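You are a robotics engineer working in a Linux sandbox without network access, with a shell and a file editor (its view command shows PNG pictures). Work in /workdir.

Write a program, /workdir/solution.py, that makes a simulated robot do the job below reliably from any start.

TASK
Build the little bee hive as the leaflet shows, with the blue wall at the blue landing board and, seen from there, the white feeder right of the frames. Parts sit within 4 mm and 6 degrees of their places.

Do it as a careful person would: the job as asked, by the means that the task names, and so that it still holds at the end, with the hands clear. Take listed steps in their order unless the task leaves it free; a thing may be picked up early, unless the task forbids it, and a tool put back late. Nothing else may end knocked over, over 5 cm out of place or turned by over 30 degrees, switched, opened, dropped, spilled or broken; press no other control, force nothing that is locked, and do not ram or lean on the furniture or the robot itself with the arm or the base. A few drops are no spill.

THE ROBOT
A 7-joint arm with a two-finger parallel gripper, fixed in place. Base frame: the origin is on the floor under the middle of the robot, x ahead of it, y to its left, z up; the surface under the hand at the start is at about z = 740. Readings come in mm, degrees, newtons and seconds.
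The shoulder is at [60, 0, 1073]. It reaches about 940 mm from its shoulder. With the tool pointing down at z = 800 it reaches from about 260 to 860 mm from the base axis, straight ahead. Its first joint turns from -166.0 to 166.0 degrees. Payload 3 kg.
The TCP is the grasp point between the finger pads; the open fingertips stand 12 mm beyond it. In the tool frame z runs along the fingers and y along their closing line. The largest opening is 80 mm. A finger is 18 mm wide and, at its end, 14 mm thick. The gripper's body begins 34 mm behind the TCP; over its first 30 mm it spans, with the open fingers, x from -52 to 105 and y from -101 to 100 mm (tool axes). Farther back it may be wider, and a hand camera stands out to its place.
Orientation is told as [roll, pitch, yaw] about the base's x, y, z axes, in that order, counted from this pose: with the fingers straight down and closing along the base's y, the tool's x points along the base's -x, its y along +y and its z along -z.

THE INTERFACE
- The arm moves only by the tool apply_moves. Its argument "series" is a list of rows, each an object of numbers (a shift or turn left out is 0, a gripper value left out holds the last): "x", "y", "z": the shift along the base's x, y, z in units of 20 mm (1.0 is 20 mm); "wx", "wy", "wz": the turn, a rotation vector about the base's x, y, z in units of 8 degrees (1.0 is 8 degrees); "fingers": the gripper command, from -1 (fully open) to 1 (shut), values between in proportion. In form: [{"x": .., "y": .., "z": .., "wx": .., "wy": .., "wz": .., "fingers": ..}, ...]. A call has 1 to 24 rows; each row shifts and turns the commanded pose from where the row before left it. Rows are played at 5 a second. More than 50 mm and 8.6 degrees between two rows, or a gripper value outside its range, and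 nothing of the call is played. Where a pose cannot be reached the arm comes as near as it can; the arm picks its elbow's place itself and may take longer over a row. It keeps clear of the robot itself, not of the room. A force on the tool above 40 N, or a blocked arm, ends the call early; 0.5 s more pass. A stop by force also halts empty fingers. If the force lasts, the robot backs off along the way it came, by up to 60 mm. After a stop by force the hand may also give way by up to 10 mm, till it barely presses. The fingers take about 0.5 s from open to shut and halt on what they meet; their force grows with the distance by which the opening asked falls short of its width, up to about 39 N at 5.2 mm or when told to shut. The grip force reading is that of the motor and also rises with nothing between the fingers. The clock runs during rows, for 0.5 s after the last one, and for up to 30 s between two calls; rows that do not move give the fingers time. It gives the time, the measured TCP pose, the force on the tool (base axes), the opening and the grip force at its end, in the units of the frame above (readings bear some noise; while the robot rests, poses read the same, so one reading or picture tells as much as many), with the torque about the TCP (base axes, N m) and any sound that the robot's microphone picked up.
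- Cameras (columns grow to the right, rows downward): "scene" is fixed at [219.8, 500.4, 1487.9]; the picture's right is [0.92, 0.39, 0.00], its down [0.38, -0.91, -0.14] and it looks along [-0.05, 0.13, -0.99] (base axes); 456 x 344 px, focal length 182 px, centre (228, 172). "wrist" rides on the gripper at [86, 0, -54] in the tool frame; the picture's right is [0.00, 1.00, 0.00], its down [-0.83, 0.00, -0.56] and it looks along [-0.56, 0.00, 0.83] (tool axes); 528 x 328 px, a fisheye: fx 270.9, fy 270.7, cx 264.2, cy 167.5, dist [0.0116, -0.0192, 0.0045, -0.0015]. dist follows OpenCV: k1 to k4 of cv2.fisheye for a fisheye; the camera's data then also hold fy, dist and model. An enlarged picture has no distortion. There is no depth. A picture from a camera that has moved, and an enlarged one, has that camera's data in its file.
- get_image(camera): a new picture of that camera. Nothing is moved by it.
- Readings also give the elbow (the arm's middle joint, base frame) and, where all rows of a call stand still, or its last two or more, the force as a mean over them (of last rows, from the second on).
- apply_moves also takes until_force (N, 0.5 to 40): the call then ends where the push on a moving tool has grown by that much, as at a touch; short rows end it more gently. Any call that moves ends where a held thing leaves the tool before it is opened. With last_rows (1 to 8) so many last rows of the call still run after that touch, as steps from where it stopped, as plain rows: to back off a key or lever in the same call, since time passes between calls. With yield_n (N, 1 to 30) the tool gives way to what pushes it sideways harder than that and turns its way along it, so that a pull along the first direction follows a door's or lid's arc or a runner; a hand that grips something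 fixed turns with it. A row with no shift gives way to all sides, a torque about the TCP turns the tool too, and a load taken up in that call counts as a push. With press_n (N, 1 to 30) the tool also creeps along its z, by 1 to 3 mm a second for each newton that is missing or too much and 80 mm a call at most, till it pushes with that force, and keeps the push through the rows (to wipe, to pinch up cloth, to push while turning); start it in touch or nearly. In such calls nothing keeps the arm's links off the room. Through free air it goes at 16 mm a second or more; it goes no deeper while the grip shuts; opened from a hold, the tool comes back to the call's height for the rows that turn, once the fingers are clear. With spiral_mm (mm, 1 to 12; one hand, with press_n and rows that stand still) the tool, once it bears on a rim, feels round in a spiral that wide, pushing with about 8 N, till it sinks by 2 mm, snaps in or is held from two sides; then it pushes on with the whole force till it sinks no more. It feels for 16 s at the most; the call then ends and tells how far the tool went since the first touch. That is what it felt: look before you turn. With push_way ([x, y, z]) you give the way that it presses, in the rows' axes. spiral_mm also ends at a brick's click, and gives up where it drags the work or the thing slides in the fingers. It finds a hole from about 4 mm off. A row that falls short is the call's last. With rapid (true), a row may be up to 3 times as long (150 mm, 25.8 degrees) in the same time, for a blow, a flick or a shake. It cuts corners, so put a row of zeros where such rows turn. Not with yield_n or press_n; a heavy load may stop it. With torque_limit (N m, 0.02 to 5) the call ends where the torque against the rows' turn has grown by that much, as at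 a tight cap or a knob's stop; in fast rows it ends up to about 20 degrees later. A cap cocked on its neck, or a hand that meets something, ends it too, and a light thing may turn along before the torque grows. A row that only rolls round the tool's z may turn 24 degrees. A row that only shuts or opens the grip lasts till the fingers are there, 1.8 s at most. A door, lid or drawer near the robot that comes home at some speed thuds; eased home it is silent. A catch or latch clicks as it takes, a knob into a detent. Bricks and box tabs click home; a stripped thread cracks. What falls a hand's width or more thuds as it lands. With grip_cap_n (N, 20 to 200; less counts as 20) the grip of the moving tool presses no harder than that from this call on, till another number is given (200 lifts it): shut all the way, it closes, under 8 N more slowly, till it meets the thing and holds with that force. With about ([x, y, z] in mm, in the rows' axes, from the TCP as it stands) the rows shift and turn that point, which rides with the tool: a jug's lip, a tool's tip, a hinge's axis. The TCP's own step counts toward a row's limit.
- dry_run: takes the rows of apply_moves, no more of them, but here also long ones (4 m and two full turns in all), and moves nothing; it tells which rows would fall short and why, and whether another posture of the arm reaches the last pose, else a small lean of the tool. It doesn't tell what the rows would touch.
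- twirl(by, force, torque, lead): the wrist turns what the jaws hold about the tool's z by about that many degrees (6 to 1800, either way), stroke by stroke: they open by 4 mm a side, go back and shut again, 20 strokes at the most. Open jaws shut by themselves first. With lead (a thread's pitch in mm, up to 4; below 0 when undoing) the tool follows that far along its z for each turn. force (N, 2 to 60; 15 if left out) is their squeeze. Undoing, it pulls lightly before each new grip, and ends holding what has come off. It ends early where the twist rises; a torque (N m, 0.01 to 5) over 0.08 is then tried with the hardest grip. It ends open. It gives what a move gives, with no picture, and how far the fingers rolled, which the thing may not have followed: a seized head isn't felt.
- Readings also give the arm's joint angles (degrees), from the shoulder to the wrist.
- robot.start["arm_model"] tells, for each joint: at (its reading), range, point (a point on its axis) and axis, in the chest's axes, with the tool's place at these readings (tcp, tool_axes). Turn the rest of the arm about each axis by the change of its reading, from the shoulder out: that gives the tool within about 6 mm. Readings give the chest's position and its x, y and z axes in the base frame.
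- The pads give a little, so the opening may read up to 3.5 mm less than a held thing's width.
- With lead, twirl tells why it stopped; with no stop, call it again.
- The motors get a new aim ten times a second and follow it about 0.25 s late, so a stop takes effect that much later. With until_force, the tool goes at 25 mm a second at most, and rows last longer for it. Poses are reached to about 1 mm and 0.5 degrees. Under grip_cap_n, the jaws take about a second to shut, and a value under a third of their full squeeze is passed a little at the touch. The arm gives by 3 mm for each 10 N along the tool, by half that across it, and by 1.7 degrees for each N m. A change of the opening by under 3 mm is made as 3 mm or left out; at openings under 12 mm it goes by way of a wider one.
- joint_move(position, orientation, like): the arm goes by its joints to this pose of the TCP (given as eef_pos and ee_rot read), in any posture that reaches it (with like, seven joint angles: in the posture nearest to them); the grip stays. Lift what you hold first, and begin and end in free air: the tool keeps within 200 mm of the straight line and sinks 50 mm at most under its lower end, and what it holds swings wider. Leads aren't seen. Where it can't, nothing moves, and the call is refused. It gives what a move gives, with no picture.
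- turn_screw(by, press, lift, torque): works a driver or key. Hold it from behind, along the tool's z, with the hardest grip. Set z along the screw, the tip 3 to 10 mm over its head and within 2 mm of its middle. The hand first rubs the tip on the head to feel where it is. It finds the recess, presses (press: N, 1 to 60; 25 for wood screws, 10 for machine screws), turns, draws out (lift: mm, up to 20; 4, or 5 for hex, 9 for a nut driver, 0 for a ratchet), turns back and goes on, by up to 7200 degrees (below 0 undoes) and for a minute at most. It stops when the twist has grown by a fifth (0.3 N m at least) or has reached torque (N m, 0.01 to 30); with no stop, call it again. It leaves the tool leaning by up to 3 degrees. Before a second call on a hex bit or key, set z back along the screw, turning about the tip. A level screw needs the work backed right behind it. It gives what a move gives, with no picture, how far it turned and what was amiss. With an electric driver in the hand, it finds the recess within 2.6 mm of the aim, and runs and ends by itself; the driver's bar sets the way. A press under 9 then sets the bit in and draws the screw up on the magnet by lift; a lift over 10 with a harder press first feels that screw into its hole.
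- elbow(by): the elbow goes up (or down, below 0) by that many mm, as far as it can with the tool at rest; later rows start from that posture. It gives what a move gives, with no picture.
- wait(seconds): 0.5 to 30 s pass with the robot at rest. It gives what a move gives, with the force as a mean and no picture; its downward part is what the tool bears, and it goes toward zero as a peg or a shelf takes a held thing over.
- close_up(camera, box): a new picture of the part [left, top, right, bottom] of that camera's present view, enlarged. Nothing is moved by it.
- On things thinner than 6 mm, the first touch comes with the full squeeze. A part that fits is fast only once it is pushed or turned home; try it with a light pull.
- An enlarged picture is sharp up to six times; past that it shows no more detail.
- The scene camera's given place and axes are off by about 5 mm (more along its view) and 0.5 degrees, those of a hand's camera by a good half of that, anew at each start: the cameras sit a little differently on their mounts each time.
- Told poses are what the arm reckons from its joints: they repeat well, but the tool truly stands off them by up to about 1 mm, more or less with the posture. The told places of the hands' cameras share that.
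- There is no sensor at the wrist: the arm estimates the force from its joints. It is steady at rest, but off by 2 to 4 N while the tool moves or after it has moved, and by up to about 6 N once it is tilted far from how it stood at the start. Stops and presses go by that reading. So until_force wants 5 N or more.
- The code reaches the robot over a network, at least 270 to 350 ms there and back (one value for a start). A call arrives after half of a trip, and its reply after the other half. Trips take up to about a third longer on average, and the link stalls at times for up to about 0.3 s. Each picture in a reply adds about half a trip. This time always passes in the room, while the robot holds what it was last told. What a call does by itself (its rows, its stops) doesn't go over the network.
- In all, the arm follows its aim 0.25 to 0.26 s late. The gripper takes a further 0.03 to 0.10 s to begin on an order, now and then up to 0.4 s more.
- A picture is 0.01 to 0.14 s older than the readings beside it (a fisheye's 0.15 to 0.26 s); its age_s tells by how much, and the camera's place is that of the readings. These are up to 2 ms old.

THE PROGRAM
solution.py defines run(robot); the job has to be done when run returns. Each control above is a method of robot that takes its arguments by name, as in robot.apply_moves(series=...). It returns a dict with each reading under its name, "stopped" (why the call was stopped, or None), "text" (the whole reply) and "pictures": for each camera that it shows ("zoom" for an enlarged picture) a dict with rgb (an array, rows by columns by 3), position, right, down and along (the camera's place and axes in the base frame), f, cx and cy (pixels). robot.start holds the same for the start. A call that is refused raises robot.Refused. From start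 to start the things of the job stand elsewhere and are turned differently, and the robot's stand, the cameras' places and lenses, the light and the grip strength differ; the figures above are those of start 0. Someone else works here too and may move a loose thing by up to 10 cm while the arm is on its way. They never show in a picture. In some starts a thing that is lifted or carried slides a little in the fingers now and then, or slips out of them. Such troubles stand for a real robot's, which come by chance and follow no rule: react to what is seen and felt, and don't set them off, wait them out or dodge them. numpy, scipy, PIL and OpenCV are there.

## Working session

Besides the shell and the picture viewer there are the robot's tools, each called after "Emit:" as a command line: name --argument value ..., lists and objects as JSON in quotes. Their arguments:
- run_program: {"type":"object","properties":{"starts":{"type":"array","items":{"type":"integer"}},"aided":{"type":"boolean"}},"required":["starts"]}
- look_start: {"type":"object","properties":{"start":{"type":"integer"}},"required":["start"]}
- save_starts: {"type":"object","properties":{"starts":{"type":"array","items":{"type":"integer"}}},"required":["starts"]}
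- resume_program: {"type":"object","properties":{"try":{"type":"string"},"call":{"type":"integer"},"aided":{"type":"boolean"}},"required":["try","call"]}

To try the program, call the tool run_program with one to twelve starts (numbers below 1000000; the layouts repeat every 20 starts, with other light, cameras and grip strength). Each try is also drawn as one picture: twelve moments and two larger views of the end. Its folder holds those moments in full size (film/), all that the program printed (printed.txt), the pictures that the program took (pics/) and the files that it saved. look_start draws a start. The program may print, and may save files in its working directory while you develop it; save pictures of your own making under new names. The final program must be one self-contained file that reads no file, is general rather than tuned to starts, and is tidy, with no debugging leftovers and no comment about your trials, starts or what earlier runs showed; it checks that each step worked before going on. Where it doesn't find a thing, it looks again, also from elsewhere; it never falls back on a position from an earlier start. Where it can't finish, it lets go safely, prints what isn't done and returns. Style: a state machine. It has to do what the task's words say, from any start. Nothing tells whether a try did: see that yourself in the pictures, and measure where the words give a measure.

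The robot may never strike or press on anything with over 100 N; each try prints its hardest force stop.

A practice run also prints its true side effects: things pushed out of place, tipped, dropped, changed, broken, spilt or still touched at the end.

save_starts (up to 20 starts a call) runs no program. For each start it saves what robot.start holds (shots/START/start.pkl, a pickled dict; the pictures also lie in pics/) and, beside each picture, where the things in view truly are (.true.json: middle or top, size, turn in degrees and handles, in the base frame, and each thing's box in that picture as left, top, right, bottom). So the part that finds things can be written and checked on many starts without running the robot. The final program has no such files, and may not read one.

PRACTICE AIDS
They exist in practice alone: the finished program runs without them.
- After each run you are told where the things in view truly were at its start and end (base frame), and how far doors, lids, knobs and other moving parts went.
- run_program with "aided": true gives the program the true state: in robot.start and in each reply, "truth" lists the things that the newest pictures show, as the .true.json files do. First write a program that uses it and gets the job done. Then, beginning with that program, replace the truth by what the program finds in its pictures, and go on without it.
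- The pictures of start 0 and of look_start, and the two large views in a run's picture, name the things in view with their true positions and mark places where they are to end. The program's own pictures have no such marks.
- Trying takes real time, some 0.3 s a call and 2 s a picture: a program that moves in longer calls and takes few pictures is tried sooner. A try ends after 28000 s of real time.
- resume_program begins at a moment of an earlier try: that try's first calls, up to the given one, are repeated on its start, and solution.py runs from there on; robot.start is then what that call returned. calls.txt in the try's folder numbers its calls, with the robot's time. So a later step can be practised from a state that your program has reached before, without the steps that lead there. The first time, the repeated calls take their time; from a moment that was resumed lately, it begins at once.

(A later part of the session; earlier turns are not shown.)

```bash
cd /workdir && cat src/c_vis.py src/d_arm.py
```

```text
# ---------------------------------------------------------------- pictures and edge fitting

SHADE_AND_HUE = np.array([[1 / 3, 1 / 3, 1 / 3], [1.2, -1.2, 0.0], [0.4, 0.4, -0.8]])


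class View:
    """One enlarged picture with its camera, whose told place is corrected by its mount and by the arm's sag."""

    def __init__(self, picture, mount=np.eye(4), sag=0.0):
        self.rgb = picture["rgb"]
        self.height, self.width = self.rgb.shape[:2]
        self.told = np.eye(4)
        axes = np.array([picture["right"], picture["down"], picture["along"]], float).T
        self.told[:3, :3] = Rotation.from_matrix(axes).as_matrix()
        self.told[:3, 3] = picture["position"]
        self.f = float(picture["f"])
        self.c = np.array([picture["cx"], picture["cy"]], float) - PIXEL_CENTRE
        self.remount(mount, sag)
        self.hand = self.twin = None
        self.clear = np.ones((self.height, self.width), np.uint8)
        self.slopes, self.masks = {}, {}

    def remount(self, mount, sag):
        self.T = shifted(self.told @ mount, -sag * UP)
        self.eye = self.T[:3, 3]

    def ride(self, hand, gap):
        """Notes the hand that carried the camera, and what it covers of the picture."""
        self.hand = hand
        self.clear[max(0, int(self.c[1] + 0.78 * self.f)):] = 0
        for shape, T in fingers(hand, gap):
            for solid in shape.solids:
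                cv2.fillConvexPoly(self.clear, cv2.convexHull(self.project(apply(T, solid)).astype(np.int32)), 0)
        self.clear = cv2.erode(self.clear, None, iterations=int(self.f / 40))

    def in_hand(self, twin):
        """The picture with its camera placed in the hand's frame, and with only the edges that its twin shows too."""
        view = copy.copy(self)
        view.T = inv(self.hand) @ self.T
        view.eye, view.twin = view.T[:3, 3], twin
        return view

    def project(self, points):
        p = (points - self.eye) @ self.T[:3, :3]
        return p[..., :2] / np.maximum(p[..., 2:], 1.0) * self.f + self.c

    def pick(self, layer, uv):
        """The layer's values at these pixels, 0 at the picture's border and beyond it."""
        inside = ((uv >= 3) & (uv <= np.array([self.width, self.height]) - 4)).all(-1)
        at = (uv * inside[..., None] + 0.5).astype(int)
        return (layer[at[..., 1], at[..., 0]] > 0) & inside

    def inside(self, uv):
        return self.pick(self.clear, uv)

    def coloured(self, colour, uv):
        if colour not in self.masks:
            hsv = cv2.cvtColor(cv2.GaussianBlur(self.rgb.astype(np.float32) / 255, (0, 0), 0.8), cv2.COLOR_RGB2HSV)
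            hsv[..., 0] = (hsv[..., 0] + 30) % 360 - 30
            self.masks[colour] = cv2.inRange(hsv, colour[::2], colour[1::2]) & (self.clear * 255)
        return self.pick(self.masks[colour], uv)

    def scale(self, points):
        """Pixels per mm at these points."""
        return self.f / np.maximum((points - self.eye) @ self.T[:3, 2], 1.0)

    def unhidden(self, points, things=()):
        free = np.ones(len(points), bool)
        for shape, T in things:
            back = inv(T)
            eye, local = apply(back, self.eye), apply(back, points)
            rays = unit(local - eye)
            near = free & (np.linalg.norm(np.cross(rays, shape.centre - eye), axis=1) < shape.radius)
            if near.any():
                free[near] = ~shape.hides(eye, local[near])
        return free

    def slope(self, blur):
        """The picture's structure tensor (xx, xy, yy), in which hue counts for more than shade."""
        if blur not in self.slopes:
            picture = self.rgb.astype(np.float32) + 25
            sharp, level = (cv2.GaussianBlur(picture, (0, 0), sigma) for sigma in (blur, 2 * blur + 2))
            gx, gy = (cv2.transform(cv2.Scharr(sharp, -1, dx, 1 - dx, scale=1 / 32) / level, SHADE_AND_HUE)
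                      for dx in (1, 0))
            tensor = np.dstack([(gx * gx).sum(2), (gx * gy).sum(2), (gy * gy).sum(2)])
            self.slopes[blur] = tensor * (2 * np.pi * (blur ** 2 + 0.8))
        return self.slopes[blur]

    def contrast(self, uv, normals, blur):
        """The height of the step across edges with these normals, at pixels uv (edges x tries x 2)."""
        t = cv2.remap(self.slope(blur), uv.astype(np.float32), None, cv2.INTER_LINEAR)
        nx, ny = normals[..., 0], normals[..., 1]
        across = t[..., 0] * nx * nx + 2 * t[..., 1] * nx * ny + t[..., 2] * ny * ny
        height = np.sqrt(np.maximum(across - 1.5 * (t[..., 0] + t[..., 2] - across), 0))
        return height if self.twin is None else np.minimum(height, self.twin.contrast(uv, normals, blur))

    def edges(self, shape, T, things=(), most=500):
        """The shape's edge points that show clearly at pose T: indices, pixels and normals."""
        points = apply(T, shape.points)
        to_eye = unit(apply(inv(T), self.eye) - shape.points)
        f1, f2 = np.sum(shape.n1 * to_eye, axis=1), np.sum(shape.n2 * to_eye, axis=1)
        uv = self.project(points)
        side_on = np.abs(np.sum(shape.tangents * to_eye, axis=1)) < 0.97
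        i = np.flatnonzero((np.maximum(f1, f2) > 0.02) & (shape.sharp | (f1 * f2 < 0)) & side_on & self.inside(uv))
        i = i[::len(i) // (2 * most) + 1]
        i = i[self.unhidden(points[i], [(shape, T), *things])]
        i = i[::len(i) // most + 1]
        along = unit(self.project(points[i] + 0.1 * shape.tangents[i] @ T[:3, :3].T) - uv[i])
        return i, uv[i], along[:, ::-1] * [1, -1]

    def profile(self, uv, normals, steps):
        """The contrast across edges, at so many pixels along their normals."""
        along = normals[:, None, ::-1] * [1, -1]
        tries = uv[:, None] + steps[..., None] * normals[:, None]
        return np.mean([self.contrast(tries + k * along, normals[:, None], 0.8) for k in (-1.5, 0, 1.5)], axis=0)

    def confirm(self, shape, T, things=()):
        """The number of the shape's edge points in view, and how many of them show, in all directions, 0 to 1."""
        i, uv, normals = self.edges(shape, T, things, most=300)
        if len(i) < 8:
            return 0, 1.0
        slack = np.clip(0.7 * self.scale(apply(T, shape.points[i])), 1.2, 5)
        profile = self.profile(uv, normals, np.outer(slack, np.arange(-7, 8) / 3))
        left, mid, right = profile[:, 3:10], profile[:, 4:11], profile[:, 5:12]
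        found = np.max(mid * ((mid > left) & (mid >= right)), axis=1) > np.maximum(0.07, profile.max(1) / 4)
        shares = np.linalg.solve(normals.T @ normals + 2 * np.eye(2), normals[found].T @ normals[found])
        return len(i), found.mean() ** 0.85 * max(np.linalg.eigvals(shares).real.min(), 0) ** 0.15

    def snap(self, uv, normals, reach):
        """For each edge point, the way along its normal to the likeliest edge, and that edge's contrast."""
        steps = np.arange(-reach - 1, reach + 1.01, 0.5)
        profile = self.profile(uv, normals, steps)
        left, mid, right = profile[:, :-2], profile[:, 1:-1], profile[:, 2:]
        worth = np.where((mid > left) & (mid >= right), np.sqrt(mid), 0) * np.exp(-1.5 * (steps[1:-1] / reach) ** 2)
        best = np.arange(len(uv)), worth.argmax(1)
        around = np.clip(best[1][:, None] + np.arange(-1, 4), 0, len(steps) - 1)
        height = np.take_along_axis(profile, around, 1)
        height = np.maximum(height - height[:, [0, -1]].max(1, keepdims=True), 0) + 1e-9
        way = np.sum(height * steps[around], axis=1) / height.sum(1)
        return way, np.where(worth[best] > 0, mid[best], 0)


def leverage(normals):
    """Weights of edge points, 1 in all, by which edges of a rare direction count as much as the others."""
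    weights = np.sum(normals @ np.linalg.inv(normals.T @ normals + 2 * np.eye(2)) * normals, axis=1)
    return weights / weights.sum()


def adjust(layout, spread, reaches=(6, 4, 3, 2, 2), things=(), start=None):
    """Fits unknowns to picture edges. layout(x) lists (view, shape, pose); spread is each unknown's prior.

    Returns the unknowns, the share of the edge points that were found, and the unknowns' standard errors.
    """
    spread = np.asarray(spread, float)
    x = np.zeros(len(spread)) if start is None else np.array(start, float)
    share, errors = 0.0, spread
    for reach in reaches:
        seen, ways, contrasts = [], [], []
        for view, shape, T in layout(x):
            i, uv, normals = view.edges(shape, T, things)
            seen.append((i, uv, normals))
            if len(i):
                way, contrast = view.snap(uv, normals, reach)
                ways.append(way)
                contrasts.append(contrast)
        if sum(map(len, ways)) < 8:
            return x, 0.0, spread
        way, contrast = np.concatenate(ways), np.concatenate(contrasts)

        def moved(y):
            return np.concatenate([np.sum((view.project(apply(T, shape.points[i])) - uv) * normals, axis=1)
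                                   for (view, shape, T), (i, uv, normals) in zip(layout(y), seen)])

        J = np.stack([moved(x + 0.01 * e) / 0.01 for e in np.eye(len(x))], axis=1)
        trust = np.clip((contrast - 0.04) / 0.2, 0, 1)
        step = np.zeros(len(x))
        for tolerance in (reach / 2, reach / 3, reach / 4, reach / 4):
            weight = trust / (1 + ((way - J @ step) / tolerance) ** 2) ** 2
            normal = J.T @ (J * weight[:, None]) + np.diag(spread ** -2.0)
            step = np.linalg.solve(normal, J.T @ (weight * way) - x / spread ** 2)
        x = x + step
        share = leverage(np.vstack([normals for _, _, normals in seen])) @ (
            (np.abs(way - J @ step) < 1.5) & (contrast > 0.07))
        errors = np.sqrt(np.diag(np.linalg.inv(normal)))
    layout(x)
    return x, share, errors


def sweep(views, shape, poses, shifts, step, things=(), keep=1):
    """Tries the shape at each of the poses under each of the shifts, which lie step apart. Returns the best."""
    found = []
    for T in poses:
        score = np.zeros(len(shifts))
        for view in views:
            i, _, normals = view.edges(shape, T, things, most=160)
            if len(i) >= 8:
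                points = apply(T, shape.points[i])
                blur = float(np.clip(round(0.5 * step * np.median(view.scale(points))), 1, 6))
                uv = view.project(points[:, None] + shifts)
                score += leverage(normals) @ np.sqrt(np.minimum(view.contrast(uv, normals[:, None], blur), 0.4))
        found += [(score[k], shifted(T, shifts[k])) for k in np.argsort(-score)[:30]]
    best = []
    for _, T in sorted(found, key=lambda f: -f[0]):
        if len(best) < keep and all(separation(shape, T, U) > 3 * step for U in best):
            best.append(T)
    return best


def support(views, shape, T, things=()):
    """How well the pictures together show the shape's edges at pose T, 0 to 1."""
    counts, shares = np.array([view.confirm(shape, T, things) for view in views]).T
    weights = np.minimum(counts, 100)
    return np.prod((shares + 0.01) ** (weights / max(weights.sum(), 1))) * weights.sum() / (weights.sum() + 5)


def separation(shape, A, B):
    """How far the shape's corners move from pose A to pose B, at the most."""
    return np.linalg.norm(apply(A, shape.corners) - apply(B, shape.corners), axis=1).max()


# ---------------------------------------------------------------- the arm's joints

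def spin(axis, angles):
    """Rotation matrices about one axis."""
    return Rotation.from_rotvec(np.multiply.outer(angles, axis), degrees=True).as_matrix()


def turned(R, v):
    return np.einsum("...ij,...j->...i", R, v)


def swing(axis, a, b):
    """The angles about the axis that turn the vectors a towards the vectors b."""
    return np.degrees(np.arctan2(np.cross(a, b) @ axis, np.sum(a * b, axis=-1) - (a @ axis) * (b @ axis)))


def double_swing(outer, inner, a, b, side):
    """The angles about two square axes that turn a into b, and where that can be done."""
    rest = np.sum(b * b, axis=-1) - (b @ outer) ** 2 - (a @ inner) ** 2
    between = (np.multiply.outer(b @ outer, outer) + np.multiply.outer(a @ inner, inner)
               + np.multiply.outer(side * np.sqrt(np.maximum(rest, 0)), np.cross(outer, inner)))
    return swing(outer, between, b), swing(inner, a, between), rest >= 0


class Kinematics:
    """The arm's seven joints in closed form, from the model that the robot gives at the start."""

    def __init__(self, start):
        model, chest = start["arm_model"], np.array(start["chest position"], float)
        self.zero = np.array(model["at"], float)
        self.low, self.high = np.array(model["range"], float).T
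        self.points = np.array(model["point"]) + chest
        self.axes = unit(np.array(model["axis"], float))
        self.hand = np.eye(4)
        self.hand[:3, :3] = Rotation.from_matrix(np.array(model["tool_axes"]).T * [-1, 1, -1]).as_matrix()
        self.hand[:3, 3] = model["tcp"] + chest
        self.shoulder, self.elbow, self.wrist = self.points[[0, 3, 4]]

    def forward(self, q):
        """The hand's pose, and a point on each joint's axis."""
        T, points = np.eye(4), []
        for point, axis, angle in zip(self.points, self.axes, q - self.zero):
            points.append(apply(T, point))
            T[:3, :3] = T[:3, :3] @ spin(axis, angle)
            T[:3, 3] = points[-1] - T[:3, :3] @ point
        return T @ self.hand, np.array(points)

    def solutions(self, hand):
        """Rows of joint angles that give this pose of the hand, for all angles of the last joint."""
        a = self.axes
        last, wrist_side, shoulder_side = (g.ravel() for g in np.meshgrid(
            np.arange(self.low[6], self.high[6], 2.0) - self.zero[6], (-1, 1), (-1, 1)))
        G = hand @ inv(self.hand)
        R = G[:3, :3] @ spin(a[6], -last)
        reach = self.shoulder - apply(G, self.points[6]) - turned(R, self.wrist - self.points[6])
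        upper, fore = self.shoulder - self.elbow, self.wrist - self.elbow
        cos = (upper @ upper + fore @ fore - np.sum(reach ** 2, axis=1)) / 2 / np.sqrt((upper @ upper) * (fore @ fore))
        opening = swing(a[3], fore, upper)
        bend = opening - np.sign(opening) * np.degrees(np.arccos(np.clip(cos, -1, 1)))
        t6, t5, wrist_ok = double_swing(a[5], a[4], turned(spin(a[3], -bend), upper) - fore,
                                        turned(R.transpose(0, 2, 1), reach), wrist_side)
        R = R @ spin(a[5], t6) @ spin(a[4], t5) @ spin(a[3], -bend)
        t1, t2, shoulder_ok = double_swing(a[0], a[1], np.tile(a[2], (len(R), 1)), R @ a[2], shoulder_side)
        t3 = swing(a[2], a[3], turned(spin(a[1], -t2) @ spin(a[0], -t1) @ R, a[3]))
        middle = (self.low + self.high) / 2
        q = wrap(np.c_[t1, t2, t3, bend, -t5, -t6, last] + self.zero - middle) + middle
        return q[(np.abs(cos) < 1) & wrist_ok & shoulder_ok & np.all((q > self.low + 2) & (q < self.high - 2), axis=1)]

    def cost(self, q):
        """Small for an upright elbow, a plain wrist and joints far from the ends of their ranges."""
        zone = np.array([25, 25, 25, 14, 25, 25, 20])
        low = self.low + [0, 0, 0, 24, 0, 0, 0]    # the elbow is straight before its range ends
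        strain = np.maximum(1 - np.minimum(self.high - q, q - low) / zone, 0)
        return 4 * np.sum(strain ** 2, axis=-1) + (q[..., 2] / 70) ** 2 + (q[..., 4] / 110) ** 2

    def follow(self, path):
        """The easiest way through a list of hand poses: its cost and the joint angles at each pose."""
        costs, chains = None, None
        for T in path:
            q = self.solutions(T)
            if len(q) == 0:
                return np.inf, None
            if chains is None:
                costs, chains = self.cost(q), q[:, None]
                continue
            jump = np.abs(q[:, None] - chains[None, :, -1]).max(2)
            total = np.maximum(costs, self.cost(q)[:, None]) + (jump / 60) ** 4
            costs, chains = total.min(1), np.concatenate([chains[total.argmin(1)], q[:, None]], axis=1)
        return costs.min(), chains[costs.argmin()]

    def legs(self, start, end, corners, splits=3):
        """Postures that lead from start to end so that the hand, with these corners, neither sinks nor swings wide."""
        def place(q):
            return self.forward(q)[0][:3, 3]

        def lows(q):
            T = self.forward(q)[0]
            return np.array([T[2, 3], apply(T, corners)[:, 2].min()])

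        way, level = np.linspace(start, end, 9), np.minimum(lows(start), lows(end))
        places = np.array([place(q) for q in way])
        radii = np.linalg.norm(places[:, :2], axis=1)
        swerve = np.linalg.norm(places - np.linspace(places[0], places[-1], 9), axis=1).max()
        if not splits or (swerve < 180 and radii.min() > min(radii[0], radii[-1], 340) - 40
                          and all((level - lows(q)).max() < 35 for q in way)):
            return [end]
        middle = way[4]
        aim = unit(unit(places[0, :2]) + unit(places[-1, :2])) * np.clip((radii[0] + radii[-1]) / 2, 400, 600)
        for _ in range(10):
            here = place(middle)
            lever = np.array([place(middle + step) - here for step in np.eye(7)]).T
            lack = np.r_[aim - here[:2], (level - lows(middle)).max() + 10]
            step = lever.T @ np.linalg.solve(lever @ lever.T + np.eye(3), lack)
            middle = np.clip(middle + step * min(1, 15 / (np.abs(step).max() + 1e-9)), self.low + 5, self.high - 5)
        return self.legs(start, middle, corners, splits - 1) + self.legs(middle, end, corners, splits - 1)

    def azimuth(self, point):
        return np.degrees(np.arctan2(point[1] - self.shoulder[1], point[0] - self.shoulder[0]))
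```

```bash
cd /workdir && cat src/e_move.py src/f_find.py
```

```text
# ---------------------------------------------------------------- moving and looking

class Trouble(Exception):
    """A step did not work."""


class Arm:
    """The robot's controls, in terms of poses of the hand."""

    def __init__(self, robot):
        self.robot = robot
        self.reading = robot.start
        self.kinematics = Kinematics(robot.start)
        self.lens = robot.start["pictures"]["wrist"]
        self.mount, self.sag = np.eye(4), 0.0
        self.camera = inv(self.hand) @ View(self.lens).told
        self.opening = self.gap

    @property
    def hand(self):
        return shifted(pose(*self.reading["eef_pos"], *self.reading["ee_rot"][::-1]), -self.sag * UP)

    @property
    def joints(self):
        return np.array(self.reading["joint angles"], float)

    @property
    def gap(self):
        return float(self.reading["finger_gap"])

    @staticmethod
    def rows(start, end, stride, twist):
        shift, turn = end[:3, 3] - start[:3, 3], turn_between(start, end)
        count = max(1, int(np.ceil(max(np.linalg.norm(shift) / stride, np.linalg.norm(turn) / twist))))
        row = np.r_[shift / 20, turn / 8] / count
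        return [dict(zip(("x", "y", "z", "wx", "wy", "wz"), map(float, row)))] * count

    def play(self, rows, **options):
        """Plays the rows and tells whether they were stopped."""
        for first in range(0, len(rows), 24):
            self.reading = self.robot.apply_moves(series=rows[first:first + 24], **options)
            if self.reading["stopped"]:
                return True
        return False

    def glide(self, target, stride=35.0, **options):
        """Goes straight to the target, by stride mm a row, and tells whether something stopped it."""
        return self.play(self.rows(self.hand, target, stride, 7.0), **options)

    def follow(self, path, stride=35.0):
        """Goes through free air along a list of poses."""
        rows = [row for a, b in zip([self.hand] + path, path) for row in self.rows(a, b, stride, 7.0)]
        if self.play(rows + [{"x": 0.0}]):
            raise Trouble(f"the arm was stopped: {self.reading['stopped']}")
        if self.off(path[-1])[0] > 12:
            raise Trouble("the arm fell short")

    def off(self, target):
        return np.linalg.norm(target[:3, 3] - self.hand[:3, 3]), np.linalg.norm(turn_between(self.hand, target))

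    def settle(self, target):
        """Takes out what the arm stands off a target in free air."""
        for _ in range(3):
            shift, turn = self.off(target)
            if shift < 0.35 and turn < 0.2:
                break
            self.play(self.rows(self.hand, target, 20.0, 5.0) + [{"x": 0.0}])

    def can_follow(self, path):
        rows = [row for a, b in zip([self.hand] + path, path) for row in self.rows(a, b, 60.0, 60.0)]
        return "fall short" not in self.robot.dry_run(series=rows[:24])["text"]

    def jump(self, target, like):
        """Goes by the joints to the target, and tells whether the robot did so."""
        angles = Rotation.from_matrix(target[:3, :3]).as_euler("xyz", degrees=True)
        try:
            self.reading = self.robot.joint_move(position=(target[:3, 3] + self.sag * UP).tolist(),
                                                 orientation=angles.tolist(), like=like.tolist())
        except self.robot.Refused as refusal:
            note("refused", str(refusal), self.hand[:3, 3], self.joints, target[:3, 3], angles, like)
            return False
        if self.reading["stopped"]:
            raise Trouble(f"the arm was stopped: {self.reading['stopped']}")
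        return self.off(target)[0] < 10

    def cross(self, target, like, load):
        """Goes through free air to a far target, by the joints or else straight, and tells whether it got there."""
        corners = np.vstack([apply(T, shape.corners) for shape, T in outfit(np.eye(4), self.gap, load)])
        for q in self.kinematics.legs(self.joints, like, corners)[:-1]:
            note("leg", q)
            self.jump(self.kinematics.forward(q)[0], q)
        if not (self.jump(target, like) or self.jump(target, self.joints)) and self.can_follow([target]):
            self.follow([target])
        return self.off(target)[0] < 12

    def open_to(self, opening):
        self.opening = float(np.clip(opening, 0, 80))
        self.play([{"fingers": 1 - self.opening / 40}])

    def viewpoint(self, point, distance, yaw, pitch):
        """The pose of the hand from which its camera looks straight at the point."""
        T = pose(yaw=yaw, pitch=pitch)
        return shifted(T, point - apply(T @ self.camera, distance * UP))

    def shoot(self, points=None):
        """A picture of the hand's camera: a wide one, or one that just takes in the points."""
        middle, size = np.array([self.lens["cx"], self.lens["cy"]]), np.array(self.lens["rgb"].shape[1::-1])
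        low, high = middle - self.lens["f"] * np.array([[0.72, 0.44], [-0.72, -0.44]])
        if points is not None:
            p = apply(inv(self.hand @ self.camera), points)
            angle = np.arctan2(np.linalg.norm(p[:, :2], axis=1, keepdims=True), p[:, 2:])
            uv = middle + unit(p[:, :2]) * angle * self.lens["f"]
            low = np.clip(uv.min(0) - 15, 0, size - 90)
            high = np.clip(uv.max(0) + 15, low + 90, size)
        picture = self.robot.close_up(camera="wrist", box=[*map(int, low), *map(int, high)])["pictures"]["zoom"]
        view = View(picture, self.mount, self.sag)
        view.ride(view.T @ inv(self.camera @ self.mount), self.gap)
        return view


# ---------------------------------------------------------------- finding the parts

# Ranges of hue, saturation and brightness.
CEDAR = (10, 38, 0.28, 0.9, 0.25, 1.0)
BLUE = (198, 250, 0.14, 1.0, 0.15, 1.0)
DARK = (0, 38, 0.2, 0.9, 0.05, 0.66)
PINE = (30, 68, 0.06, 0.58, 0.5, 1.0)
COMB = (24, 52, 0.5, 1.0, 0.12, 1.0)
WHITE = (-30, 330, 0.0, 0.27, 0.55, 1.0)
YELLOW = (39, 66, 0.33, 1.0, 0.4, 1.0)
RED = (-18, 14, 0.27, 1.0, 0.25, 1.0)
GREEN = (78, 140, 0.22, 1.0, 0.15, 1.0)


class Kind:
    """A kind of thing: its shape, its period about z, the heights it stands at and the step of a search for it.

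    Spots are points that show their colour from above when it stands, those of its body do so however it lies.
    """

    def __init__(self, name, shape, period, levels, step, spots, body=None):
        self.name, self.shape, self.period, self.step = name, shape, period, step
        self.spots, self.body = spots, body or spots
        self.rests = [pose(z=TABLE + level) for level in levels]

    def outline(self, T):
        """The indices of the edge points that border on upward faces at pose T: lengthwise ones, and the others."""
        shape, up = self.shape, T[2, :3]
        i = np.flatnonzero(shape.sharp & (np.maximum(shape.n1 @ up, shape.n2 @ up) > 0.45))
        i = i[~shape.hides(5000 * up, shape.points[i])]
        along = np.abs(shape.tangents[i])
        lengthwise = along[:, along.sum(0).argmax()] > 0.7
        return i[lengthwise], i[~lengthwise]

    def colours(self, view, T, shifts):
        """For pose T under each of the shifts, how many spots are in view and how many show their colour."""
        seen, right = np.zeros((2, len(shifts)))
        for colour, points in self.spots:
            uv = view.project(apply(T, points)[:, None] + shifts)
            seen += view.inside(uv).mean(0) / len(self.spots)
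            right += view.coloured(colour, uv).mean(0) / len(self.spots)
        return seen, right


TEETH = lattice((-18, -86, -54, 18, 54, 86), [0], [103])
LONG_WALL = lattice((0, -84, 84, -42, 42), [0], (52, 20, 84))
FLOOR_KIND = Kind("floor board", FLOOR, 360, [0], 7.0,
                  [(CEDAR, lattice((108, -108, -55, 0, 55), (0, -35, 45, 60), [BOARD])),
                   (BLUE, lattice((0, -35, 35, -66, 66), [-86], [BOARD]))])
POST_KIND = Kind("post", POST, 360, [BOARD], 1.6, [(DARK, lattice((2, 9), (2, 9), [104]))],
                 [(DARK, np.vstack([[2, 2, 52], lattice((-6, 6), (-6, 6), (97, 8, 70, 35))]))])
END_KIND = Kind("end wall", END_WALL, 180, [6], 2.5, [(CEDAR, lattice((0, -28, 28, -55, 55), [0], [104]))],
                [(CEDAR, lattice((0, -50, 50), [0], (52, 10, 95)))])
BACK_KIND = Kind("notched wall", BACK_WALL, 180, [6], 2.5, [(CEDAR, TEETH)], [(CEDAR, LONG_WALL)])
BLUE_KIND = Kind("blue wall", BLUE_WALL, 180, [6], 2.5, [(BLUE, TEETH)], [(BLUE, LONG_WALL)])
BLOCK_KIND = Kind("entrance block", BLOCK, 360, [0], 2.0, [(YELLOW, lattice((0, -23, 23), [-6], [22]))],
                  [(YELLOW, np.vstack([lattice((0, -22, 22), [-6], (13, 19)), lattice((-15, 15), (-6, 5), [5])]))])
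FRAME_KIND = Kind("frame", FRAME, 180, [101.4], 3.0, [(PINE, lattice((0, -35, 35, -70, 70), (-4, 4), [0]))],
                  [(PINE, lattice((0, -35, 35, -68, 68), [0], [-5])), (COMB, lattice((0, -32, 32), [0], (-30, -66)))])
FEEDER_KIND = Kind("feeder", FEEDER, 180, [101.4, 87.5], 3.0, [(WHITE, lattice((-62, -71, 62, 71), (-4, 4), [0]))],
                   [(WHITE, np.vstack([lattice((-62, -69, 62, 69), [0], [-5]), lattice((-42, 0, 42), [0], (-45, -75))]))])
CROWN_KIND = Kind("crown board", CROWN, 180, [0], 6.0,
                  [(PINE, lattice((102, -102, -50, 50), (25, -25, -68, 68), [6.7]))])
PLUG_KIND = Kind("plug", PLUG, 0, [0], 2.0, [(RED, np.vstack([[0, 0, PLUG_TOP], ring(10, PLUG_TOP, 6)]))],
                 [(RED, np.vstack([[0, 0, 24], ring(10, 24, 6)]))])
ROOF_KIND = Kind("roof", ROOF, 180, [0], 7.0, [(GREEN, lattice((0, -60, 60, -118, 118), (-88, 88), [39])),
                                               (GREEN, lattice((0, -60, 60, -118, 118), [0], [RIDGE]))])
KIT = {ROOF_KIND: 1, CROWN_KIND: 1, BLUE_KIND: 1, BACK_KIND: 1, END_KIND: 2, FEEDER_KIND: 1, FRAME_KIND: 4,
       POST_KIND: 4, BLOCK_KIND: 1, PLUG_KIND: 1}


def candidates(view, kind, rest, centre, span, keep):
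    """Poses of a thing resting within span of the centre, as its colours and its outline suggest them."""
    colour, points = kind.spots[0]
    anchor = apply(rest, points[0])
    ticks = np.arange(-span, span + kind.step, kind.step)
    places = lattice(centre[0] + ticks, centre[1] + ticks, [0])
    uv = view.project(places + anchor[2] * UP)
    scale = view.f / (view.eye[2] - anchor[2])
    blur = float(np.clip(round(kind.step * scale * 0.5), 1, 6))
    border = np.ones((int(24 * scale),) * 2, np.uint8)
    edged = cv2.dilate((view.slope(1.0)[..., ::2].sum(2) > 0.015).astype(np.uint8), border)
    places = places[view.coloured(colour, uv) & view.pick(edged, uv)]
    rest = shifted(rest, -anchor * [1, 1, 0])
    i = np.concatenate([part[np.linspace(0, len(part) - 1, n).astype(int)]
                        for part, n in zip(kind.outline(rest), (45, 25))])
    reach = np.linalg.norm(apply(rest, kind.shape.corners)[:, :2], axis=1).max()
    count = int(np.radians(kind.period) * reach / kind.step / 2.2 / 4 + 1) * 4
    found = []
    for yaw in np.arange(count if kind.period else 1) * kind.period / count:
        T = pose(yaw=yaw) @ rest
        seen, right = kind.colours(view, T, places)
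        shifts = places[(seen > 0.5) & (right > 0.84 * seen)][:30000]
        for chosen, most in ((i[::7], 400), (i, 12 * keep)):
            if len(shifts):
                edge = apply(T, kind.shape.points[chosen]) + shifts[:, None]
                uv = view.project(edge)
                along = unit(view.project(edge + kind.shape.tangents[chosen] @ T[:3, :3].T) - uv)
                contrast = view.contrast(uv, along[..., ::-1] * [1, -1], blur)
                visible = view.inside(uv)
                score = np.sum(np.sqrt(np.minimum(contrast, 0.3)) * visible, 1) / (visible.sum(1) + len(chosen) / 10)
                order = np.argsort(-score)[:most]
                shifts, score = shifts[order], score[order]
        found += [(score[k], shifted(T, shift)) for k, shift in enumerate(shifts)]
    best = []
    for _, T in sorted(found, key=lambda f: -f[0])[:400 * keep]:
        if len(best) < keep and not any(alike(kind, T, U, 3 * kind.step + 4) for U in best):
            best.append(T)
    return best


def alike(kind, A, B, within):
    """Whether two poses of a kind are the same but for its symmetry."""
    D = inv(A) @ B
    turn = wrap(yaw_of(D), kind.period) if kind.period else 0.0
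    return (np.linalg.norm(apply(D, kind.shape.centre) - kind.shape.centre) < within and tilt_of(D) < 30
            and np.radians(abs(turn)) * kind.shape.radius < 2 * within)


def slid(T, x):
    """Pose T, shifted over the table by x[0], x[1] and turned about its own origin by x[2]."""
    return pose(*(T[:3, 3] + [x[0], x[1], 0]), x[2]) @ pose(*-T[:3, 3]) @ T


def nudged(shape, T, x):
    """Pose T, shifted by x[:3] and turned by x[3:] about the shape's middle, in base axes."""
    centre = apply(T, shape.centre)
    return pose(*(centre + x[:3]), *x[3:]) @ pose(*-centre) @ T


def refine(views, kind, T, things=(), reaches=(6, 4, 3, 2), lift=0.01, tilt=0.01):
    """Pose T fitted to the pictures. It slides over the table, and may rise and tilt by about so much."""
    spread = [5, 5, lift, 5 if kind.period else tilt, tilt, tilt]
    x = adjust(lambda x: [(view, kind.shape, nudged(kind.shape, T, x)) for view in views], spread, reaches, things)[0]
    return nudged(kind.shape, T, x)


def belief(views, kind, T, things=()):
    """How well the pictures confirm a thing at pose T by its edges and its colours, 0 to 1."""
    def colours(groups):
        seen, right = np.zeros((2, len(groups)))
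        for view, (k, (colour, points)) in itertools.product(views, enumerate(groups)):
            points = apply(T, points)
            uv = view.project(points[view.unhidden(points, things)])
            seen[k] += view.inside(uv).sum()
            right[k] += view.coloured(colour, uv).sum()
        return np.mean((right + 0.5) / (seen + 1))

    return support(views, kind.shape, T, things) * max(colours(kind.spots), colours(kind.body))


def overlaps(shape, T, things):
    core = apply(T, [solid.mean(0) for solid in shape.solids])
    return (clearance([(shape, T)], things, 1.0) < -2.5
            or any(other.gap_to(apply(inv(U), core), 1.0) < -1 for other, U in things))


def locate(views, kind, centre, span, things=(), count=1):
    """Up to count things of a kind within span of the centre, as (belief, pose), the likeliest first."""
    tried, rated = [], []
    for view, rest in itertools.product(views, kind.rests):
        for T in candidates(view, kind, rest, centre, span, count + 2):
            if not any(alike(kind, T, U, 2 * kind.step) for U in tried) and not overlaps(kind.shape, T, things):
                U = refine(views, kind, refine([view], kind, T, things, (6, 3)), things, (4, 3, 2))
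                tried += [T, U]
                rated.append((belief(views, kind, U, things), U))
    found = []
    for rating, T in sorted(rated, key=lambda r: -r[0]):
        if len(found) < count and not overlaps(kind.shape, T, [*things, *((kind.shape, U) for _, U in found)]):
            found.append((rating, T))
    return found


def calibrate(views, floor):
    """From pictures of the floor board: the camera's true place on its mount, the arm's sag, the board's pose."""
    def layout(x):
        for view in views:
            view.remount(pose(*x[3:9]), x[9])
        return [(view, FLOOR, slid(floor, x)) for view in views]

    x = adjust(layout, [8, 8, 2, 4, 4, 8, 0.5, 0.5, 0.5, 0.6], (14, 10, 7, 5, 3, 2, 2))[0]
    return pose(*x[3:9]), x[9], slid(floor, x)


def fit_in_hand(view, shape, held, down, search=True):
    """A held thing's pose in the hand's frame, and the share of its edges that were found.

    It may have slid from the pose `held` along down, and swung between the pads. In the search for
    that, the less likely a pose is, the better it has to fit.
    """
    def fit(T):
        x, share, _ = adjust(lambda x: [(view, shape, pose(*x) @ T)], [2, 0.7, 2, 0.3, 1.0, 0.3], (6, 4, 3, 2, 2))
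        return pose(*x) @ T, share

    def best_of(slides, turns, across, keep):
        poses = [shifted(pose(pitch=turn * min(60 / shape.radius, 2)) @ held, slide * down)
                 for slide in slides for turn in turns]
        shifts = lattice(np.arange(-2, 2.1, 0.8), np.arange(-across, across + 0.1, 0.8), np.arange(-1.6, 1.7, 0.8))
        starts = sweep([view], shape, poses, shifts @ [down, np.cross(down, [0, 1, 0]), [0, 1, 0]], 0.6, keep=keep)
        return max(map(fit, starts), key=lambda f: f[1], default=(held, 0))

    down = unit(down * [1, 0, 1])
    best, share = max(fit(held), best_of([0], [0], 1.6, 3), key=lambda f: f[1])
    depths = np.arange(0, 25, 4.8)
    for slides, turns, across, margin in ((depths, [0], 1.6, 0.04), (depths, range(-10, 11), 6.4, 0.15)):
        if search and share + margin < 0.95:
            T, found = best_of(slides, turns, across, 6)
            if found > share + margin:
                best, share = T, found
    return best, share


# ---------------------------------------------------------------- finding a part however it lies

class Cloud:
    """For each cell of a box over the table, how likely the pictures make it that a colour is there."""
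    CELL = 5.0

    def __init__(self, views, colour, centre, span, things):
        self.corner = np.r_[centre[:2] - span, TABLE - self.CELL / 2]
        self.size = (np.array([2 * span, 2 * span, 260]) / self.CELL).astype(int)
        places = self.corner + self.CELL * np.indices(self.size).reshape(3, -1).T
        shown = np.array([view.coloured(colour, view.project(places)) for view in views])
        cells = np.flatnonzero((shown.sum(0) >= 2) & (places[:, 2] > TABLE))
        for shape, T in things:
            cells = cells[shape.distance(apply(inv(T), places[cells])) > 0]
        points = places[cells]
        seen = np.array([view.inside(view.project(points)) & view.unhidden(points, things) for view in views])
        votes = np.sum(seen & shown[:, cells], axis=0)
        self.likely = np.zeros(len(places))
        self.likely[cells] = ((votes + 0.5) / (seen.sum(0) + 1)) ** 2
        self.places = places[self.likely > 0.55]

    def at(self, points):
        cell = np.clip(((points - self.corner) / self.CELL + 0.5).astype(int), 0, self.size - 1)
        return self.likely[np.ravel_multi_index(np.moveaxis(cell, -1, 0), self.size)]


def edge_scores(views, shape, i, R, t, blur):
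    """The mean contrast along the shape's edge points i, for each of many poses (R, t)."""
    total, count = np.zeros((2, len(R)))
    points, tangents = (np.einsum("nij,mj->nmi", R, v[i]) for v in (shape.points, shape.tangents))
    points += t[:, None]
    for view in views:
        eye = np.einsum("nji,nj->ni", R, view.eye - t)
        facing = [eye @ n[i].T > np.sum(n[i] * shape.points[i], axis=1) for n in (shape.n1, shape.n2)]
        uv = view.project(points)
        along = unit(view.project(points + tangents) - uv)
        contrast = view.contrast(uv, along[..., ::-1] * [1, -1], round(blur * view.scale(t.mean(0)) + 0.5))
        visible = (facing[0] | facing[1]) & view.inside(uv)
        total += np.sum(np.sqrt(np.minimum(contrast, 0.3)) * visible, axis=1)
        count += visible.sum(1)
    return total / (count + len(i) / 4)


def hunt(views, kind, centre, span, things):
    """The likeliest pose of a thing that lies anyhow within span of the centre, as (belief, pose).

    Random poses are sifted by colour, then climb by their edges, and the best are fitted.
    """
    shape, random = kind.shape, np.random.default_rng(0)
    clouds = [(Cloud(views, colour, centre, span, things), points) for colour, points in kind.body]
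    anchors, anchor = clouds[0][0].places, kind.body[0][1][0]
    if not len(anchors):
        return 0.0, None

    def colours(R, t):
        return np.mean([cloud.at(np.einsum("nij,mj->nmi", R, points) + t[:, None]).mean(1)
                        for cloud, points in clouds], axis=0)

    def scores(R, t, blur):
        sunk = np.maximum(TABLE - 3 - (R[:, 2] @ shape.corners.T).min(1) - t[:, 2], 0)
        return edge_scores(views, shape, edge, R, t, blur) * np.sqrt(colours(R, t)) * np.exp(-sunk / 20)

    def best(values, count, R, t):
        order = np.argsort(-values)[:count]
        return R[order], t[order]

    sharp = np.flatnonzero(shape.sharp)
    edge = random.choice(sharp[shape.outermost(shape.points[sharp])], 48, replace=False)
    square = Rotation.create_group("O").as_matrix()
    found = []
    for batch in range(24):
        R = (spin(UP, random.uniform(0, 90, 60000)) @ random.choice(square, 60000) if batch % 3 == 0
             else Rotation.random(60000, random).as_matrix())
        t = random.choice(anchors, len(R)) - R @ anchor
        R, t = best(colours(R, t), 2500, R, t)
        found.append(best(scores(R, t, 4.0), 14, R, t))
    R, t = map(np.concatenate, zip(*found))
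    for size in (5.0, 4.0, 3.0, 3.0, 2.0, 2.0, 1.3, 1.0):
        jitter = random.normal(0, size, (len(R), 40, 6)) * random.random((len(R), 40, 1))
        jitter[:, 0] = 0
        turns = Rotation.from_rotvec(jitter[..., 3:].reshape(-1, 3) * 1.5 / shape.radius).as_matrix()
        middles = (t + R @ shape.centre)[:, None] + jitter[..., :3]
        R = turns @ np.repeat(R, 40, axis=0)
        t = middles.reshape(-1, 3) - R @ shape.centre
        values = scores(R, t, 0.7 * size).reshape(-1, 40)
        chosen = values.argmax(1) + 40 * np.arange(len(values))
        R, t = best(values.max(1), int(0.85 * len(values)), R[chosen], t[chosen])

    def fit(T):
        T = refine(views, kind, T, things, (6, 4, 3, 2), 5, 5)
        return belief(views, kind, T, things) * (not overlaps(shape, T, things)), T

    poses = []
    for T in (np.vstack([np.c_[r, p], [0, 0, 0, 1]]) for r, p in zip(R, t)):
        if len(poses) < 10 and all(separation(shape, T, U) > 12 for U in poses):
            poses.append(T)
    fits = sorted(map(fit, poses), key=lambda f: -f[0])
    return max(fits + [fit(T @ flip) for _, T in fits[:2] for flip in flips(kind)], key=lambda f: f[0])


def flips(kind):
    """The turns of a kind that leave its bulk about where it is."""
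    points = np.vstack([points for _, points in kind.body])
    middle, extent = (points.min(0) + points.max(0)) / 2, np.ptp(kind.shape.corners, axis=0)
    turns = [R for R in Rotation.create_group("O").as_matrix() if np.abs(np.abs(R @ extent) - extent).max() < 15]
    return [np.vstack([np.c_[R, middle - R @ middle], [0, 0, 0, 1]]) for R in turns]
```

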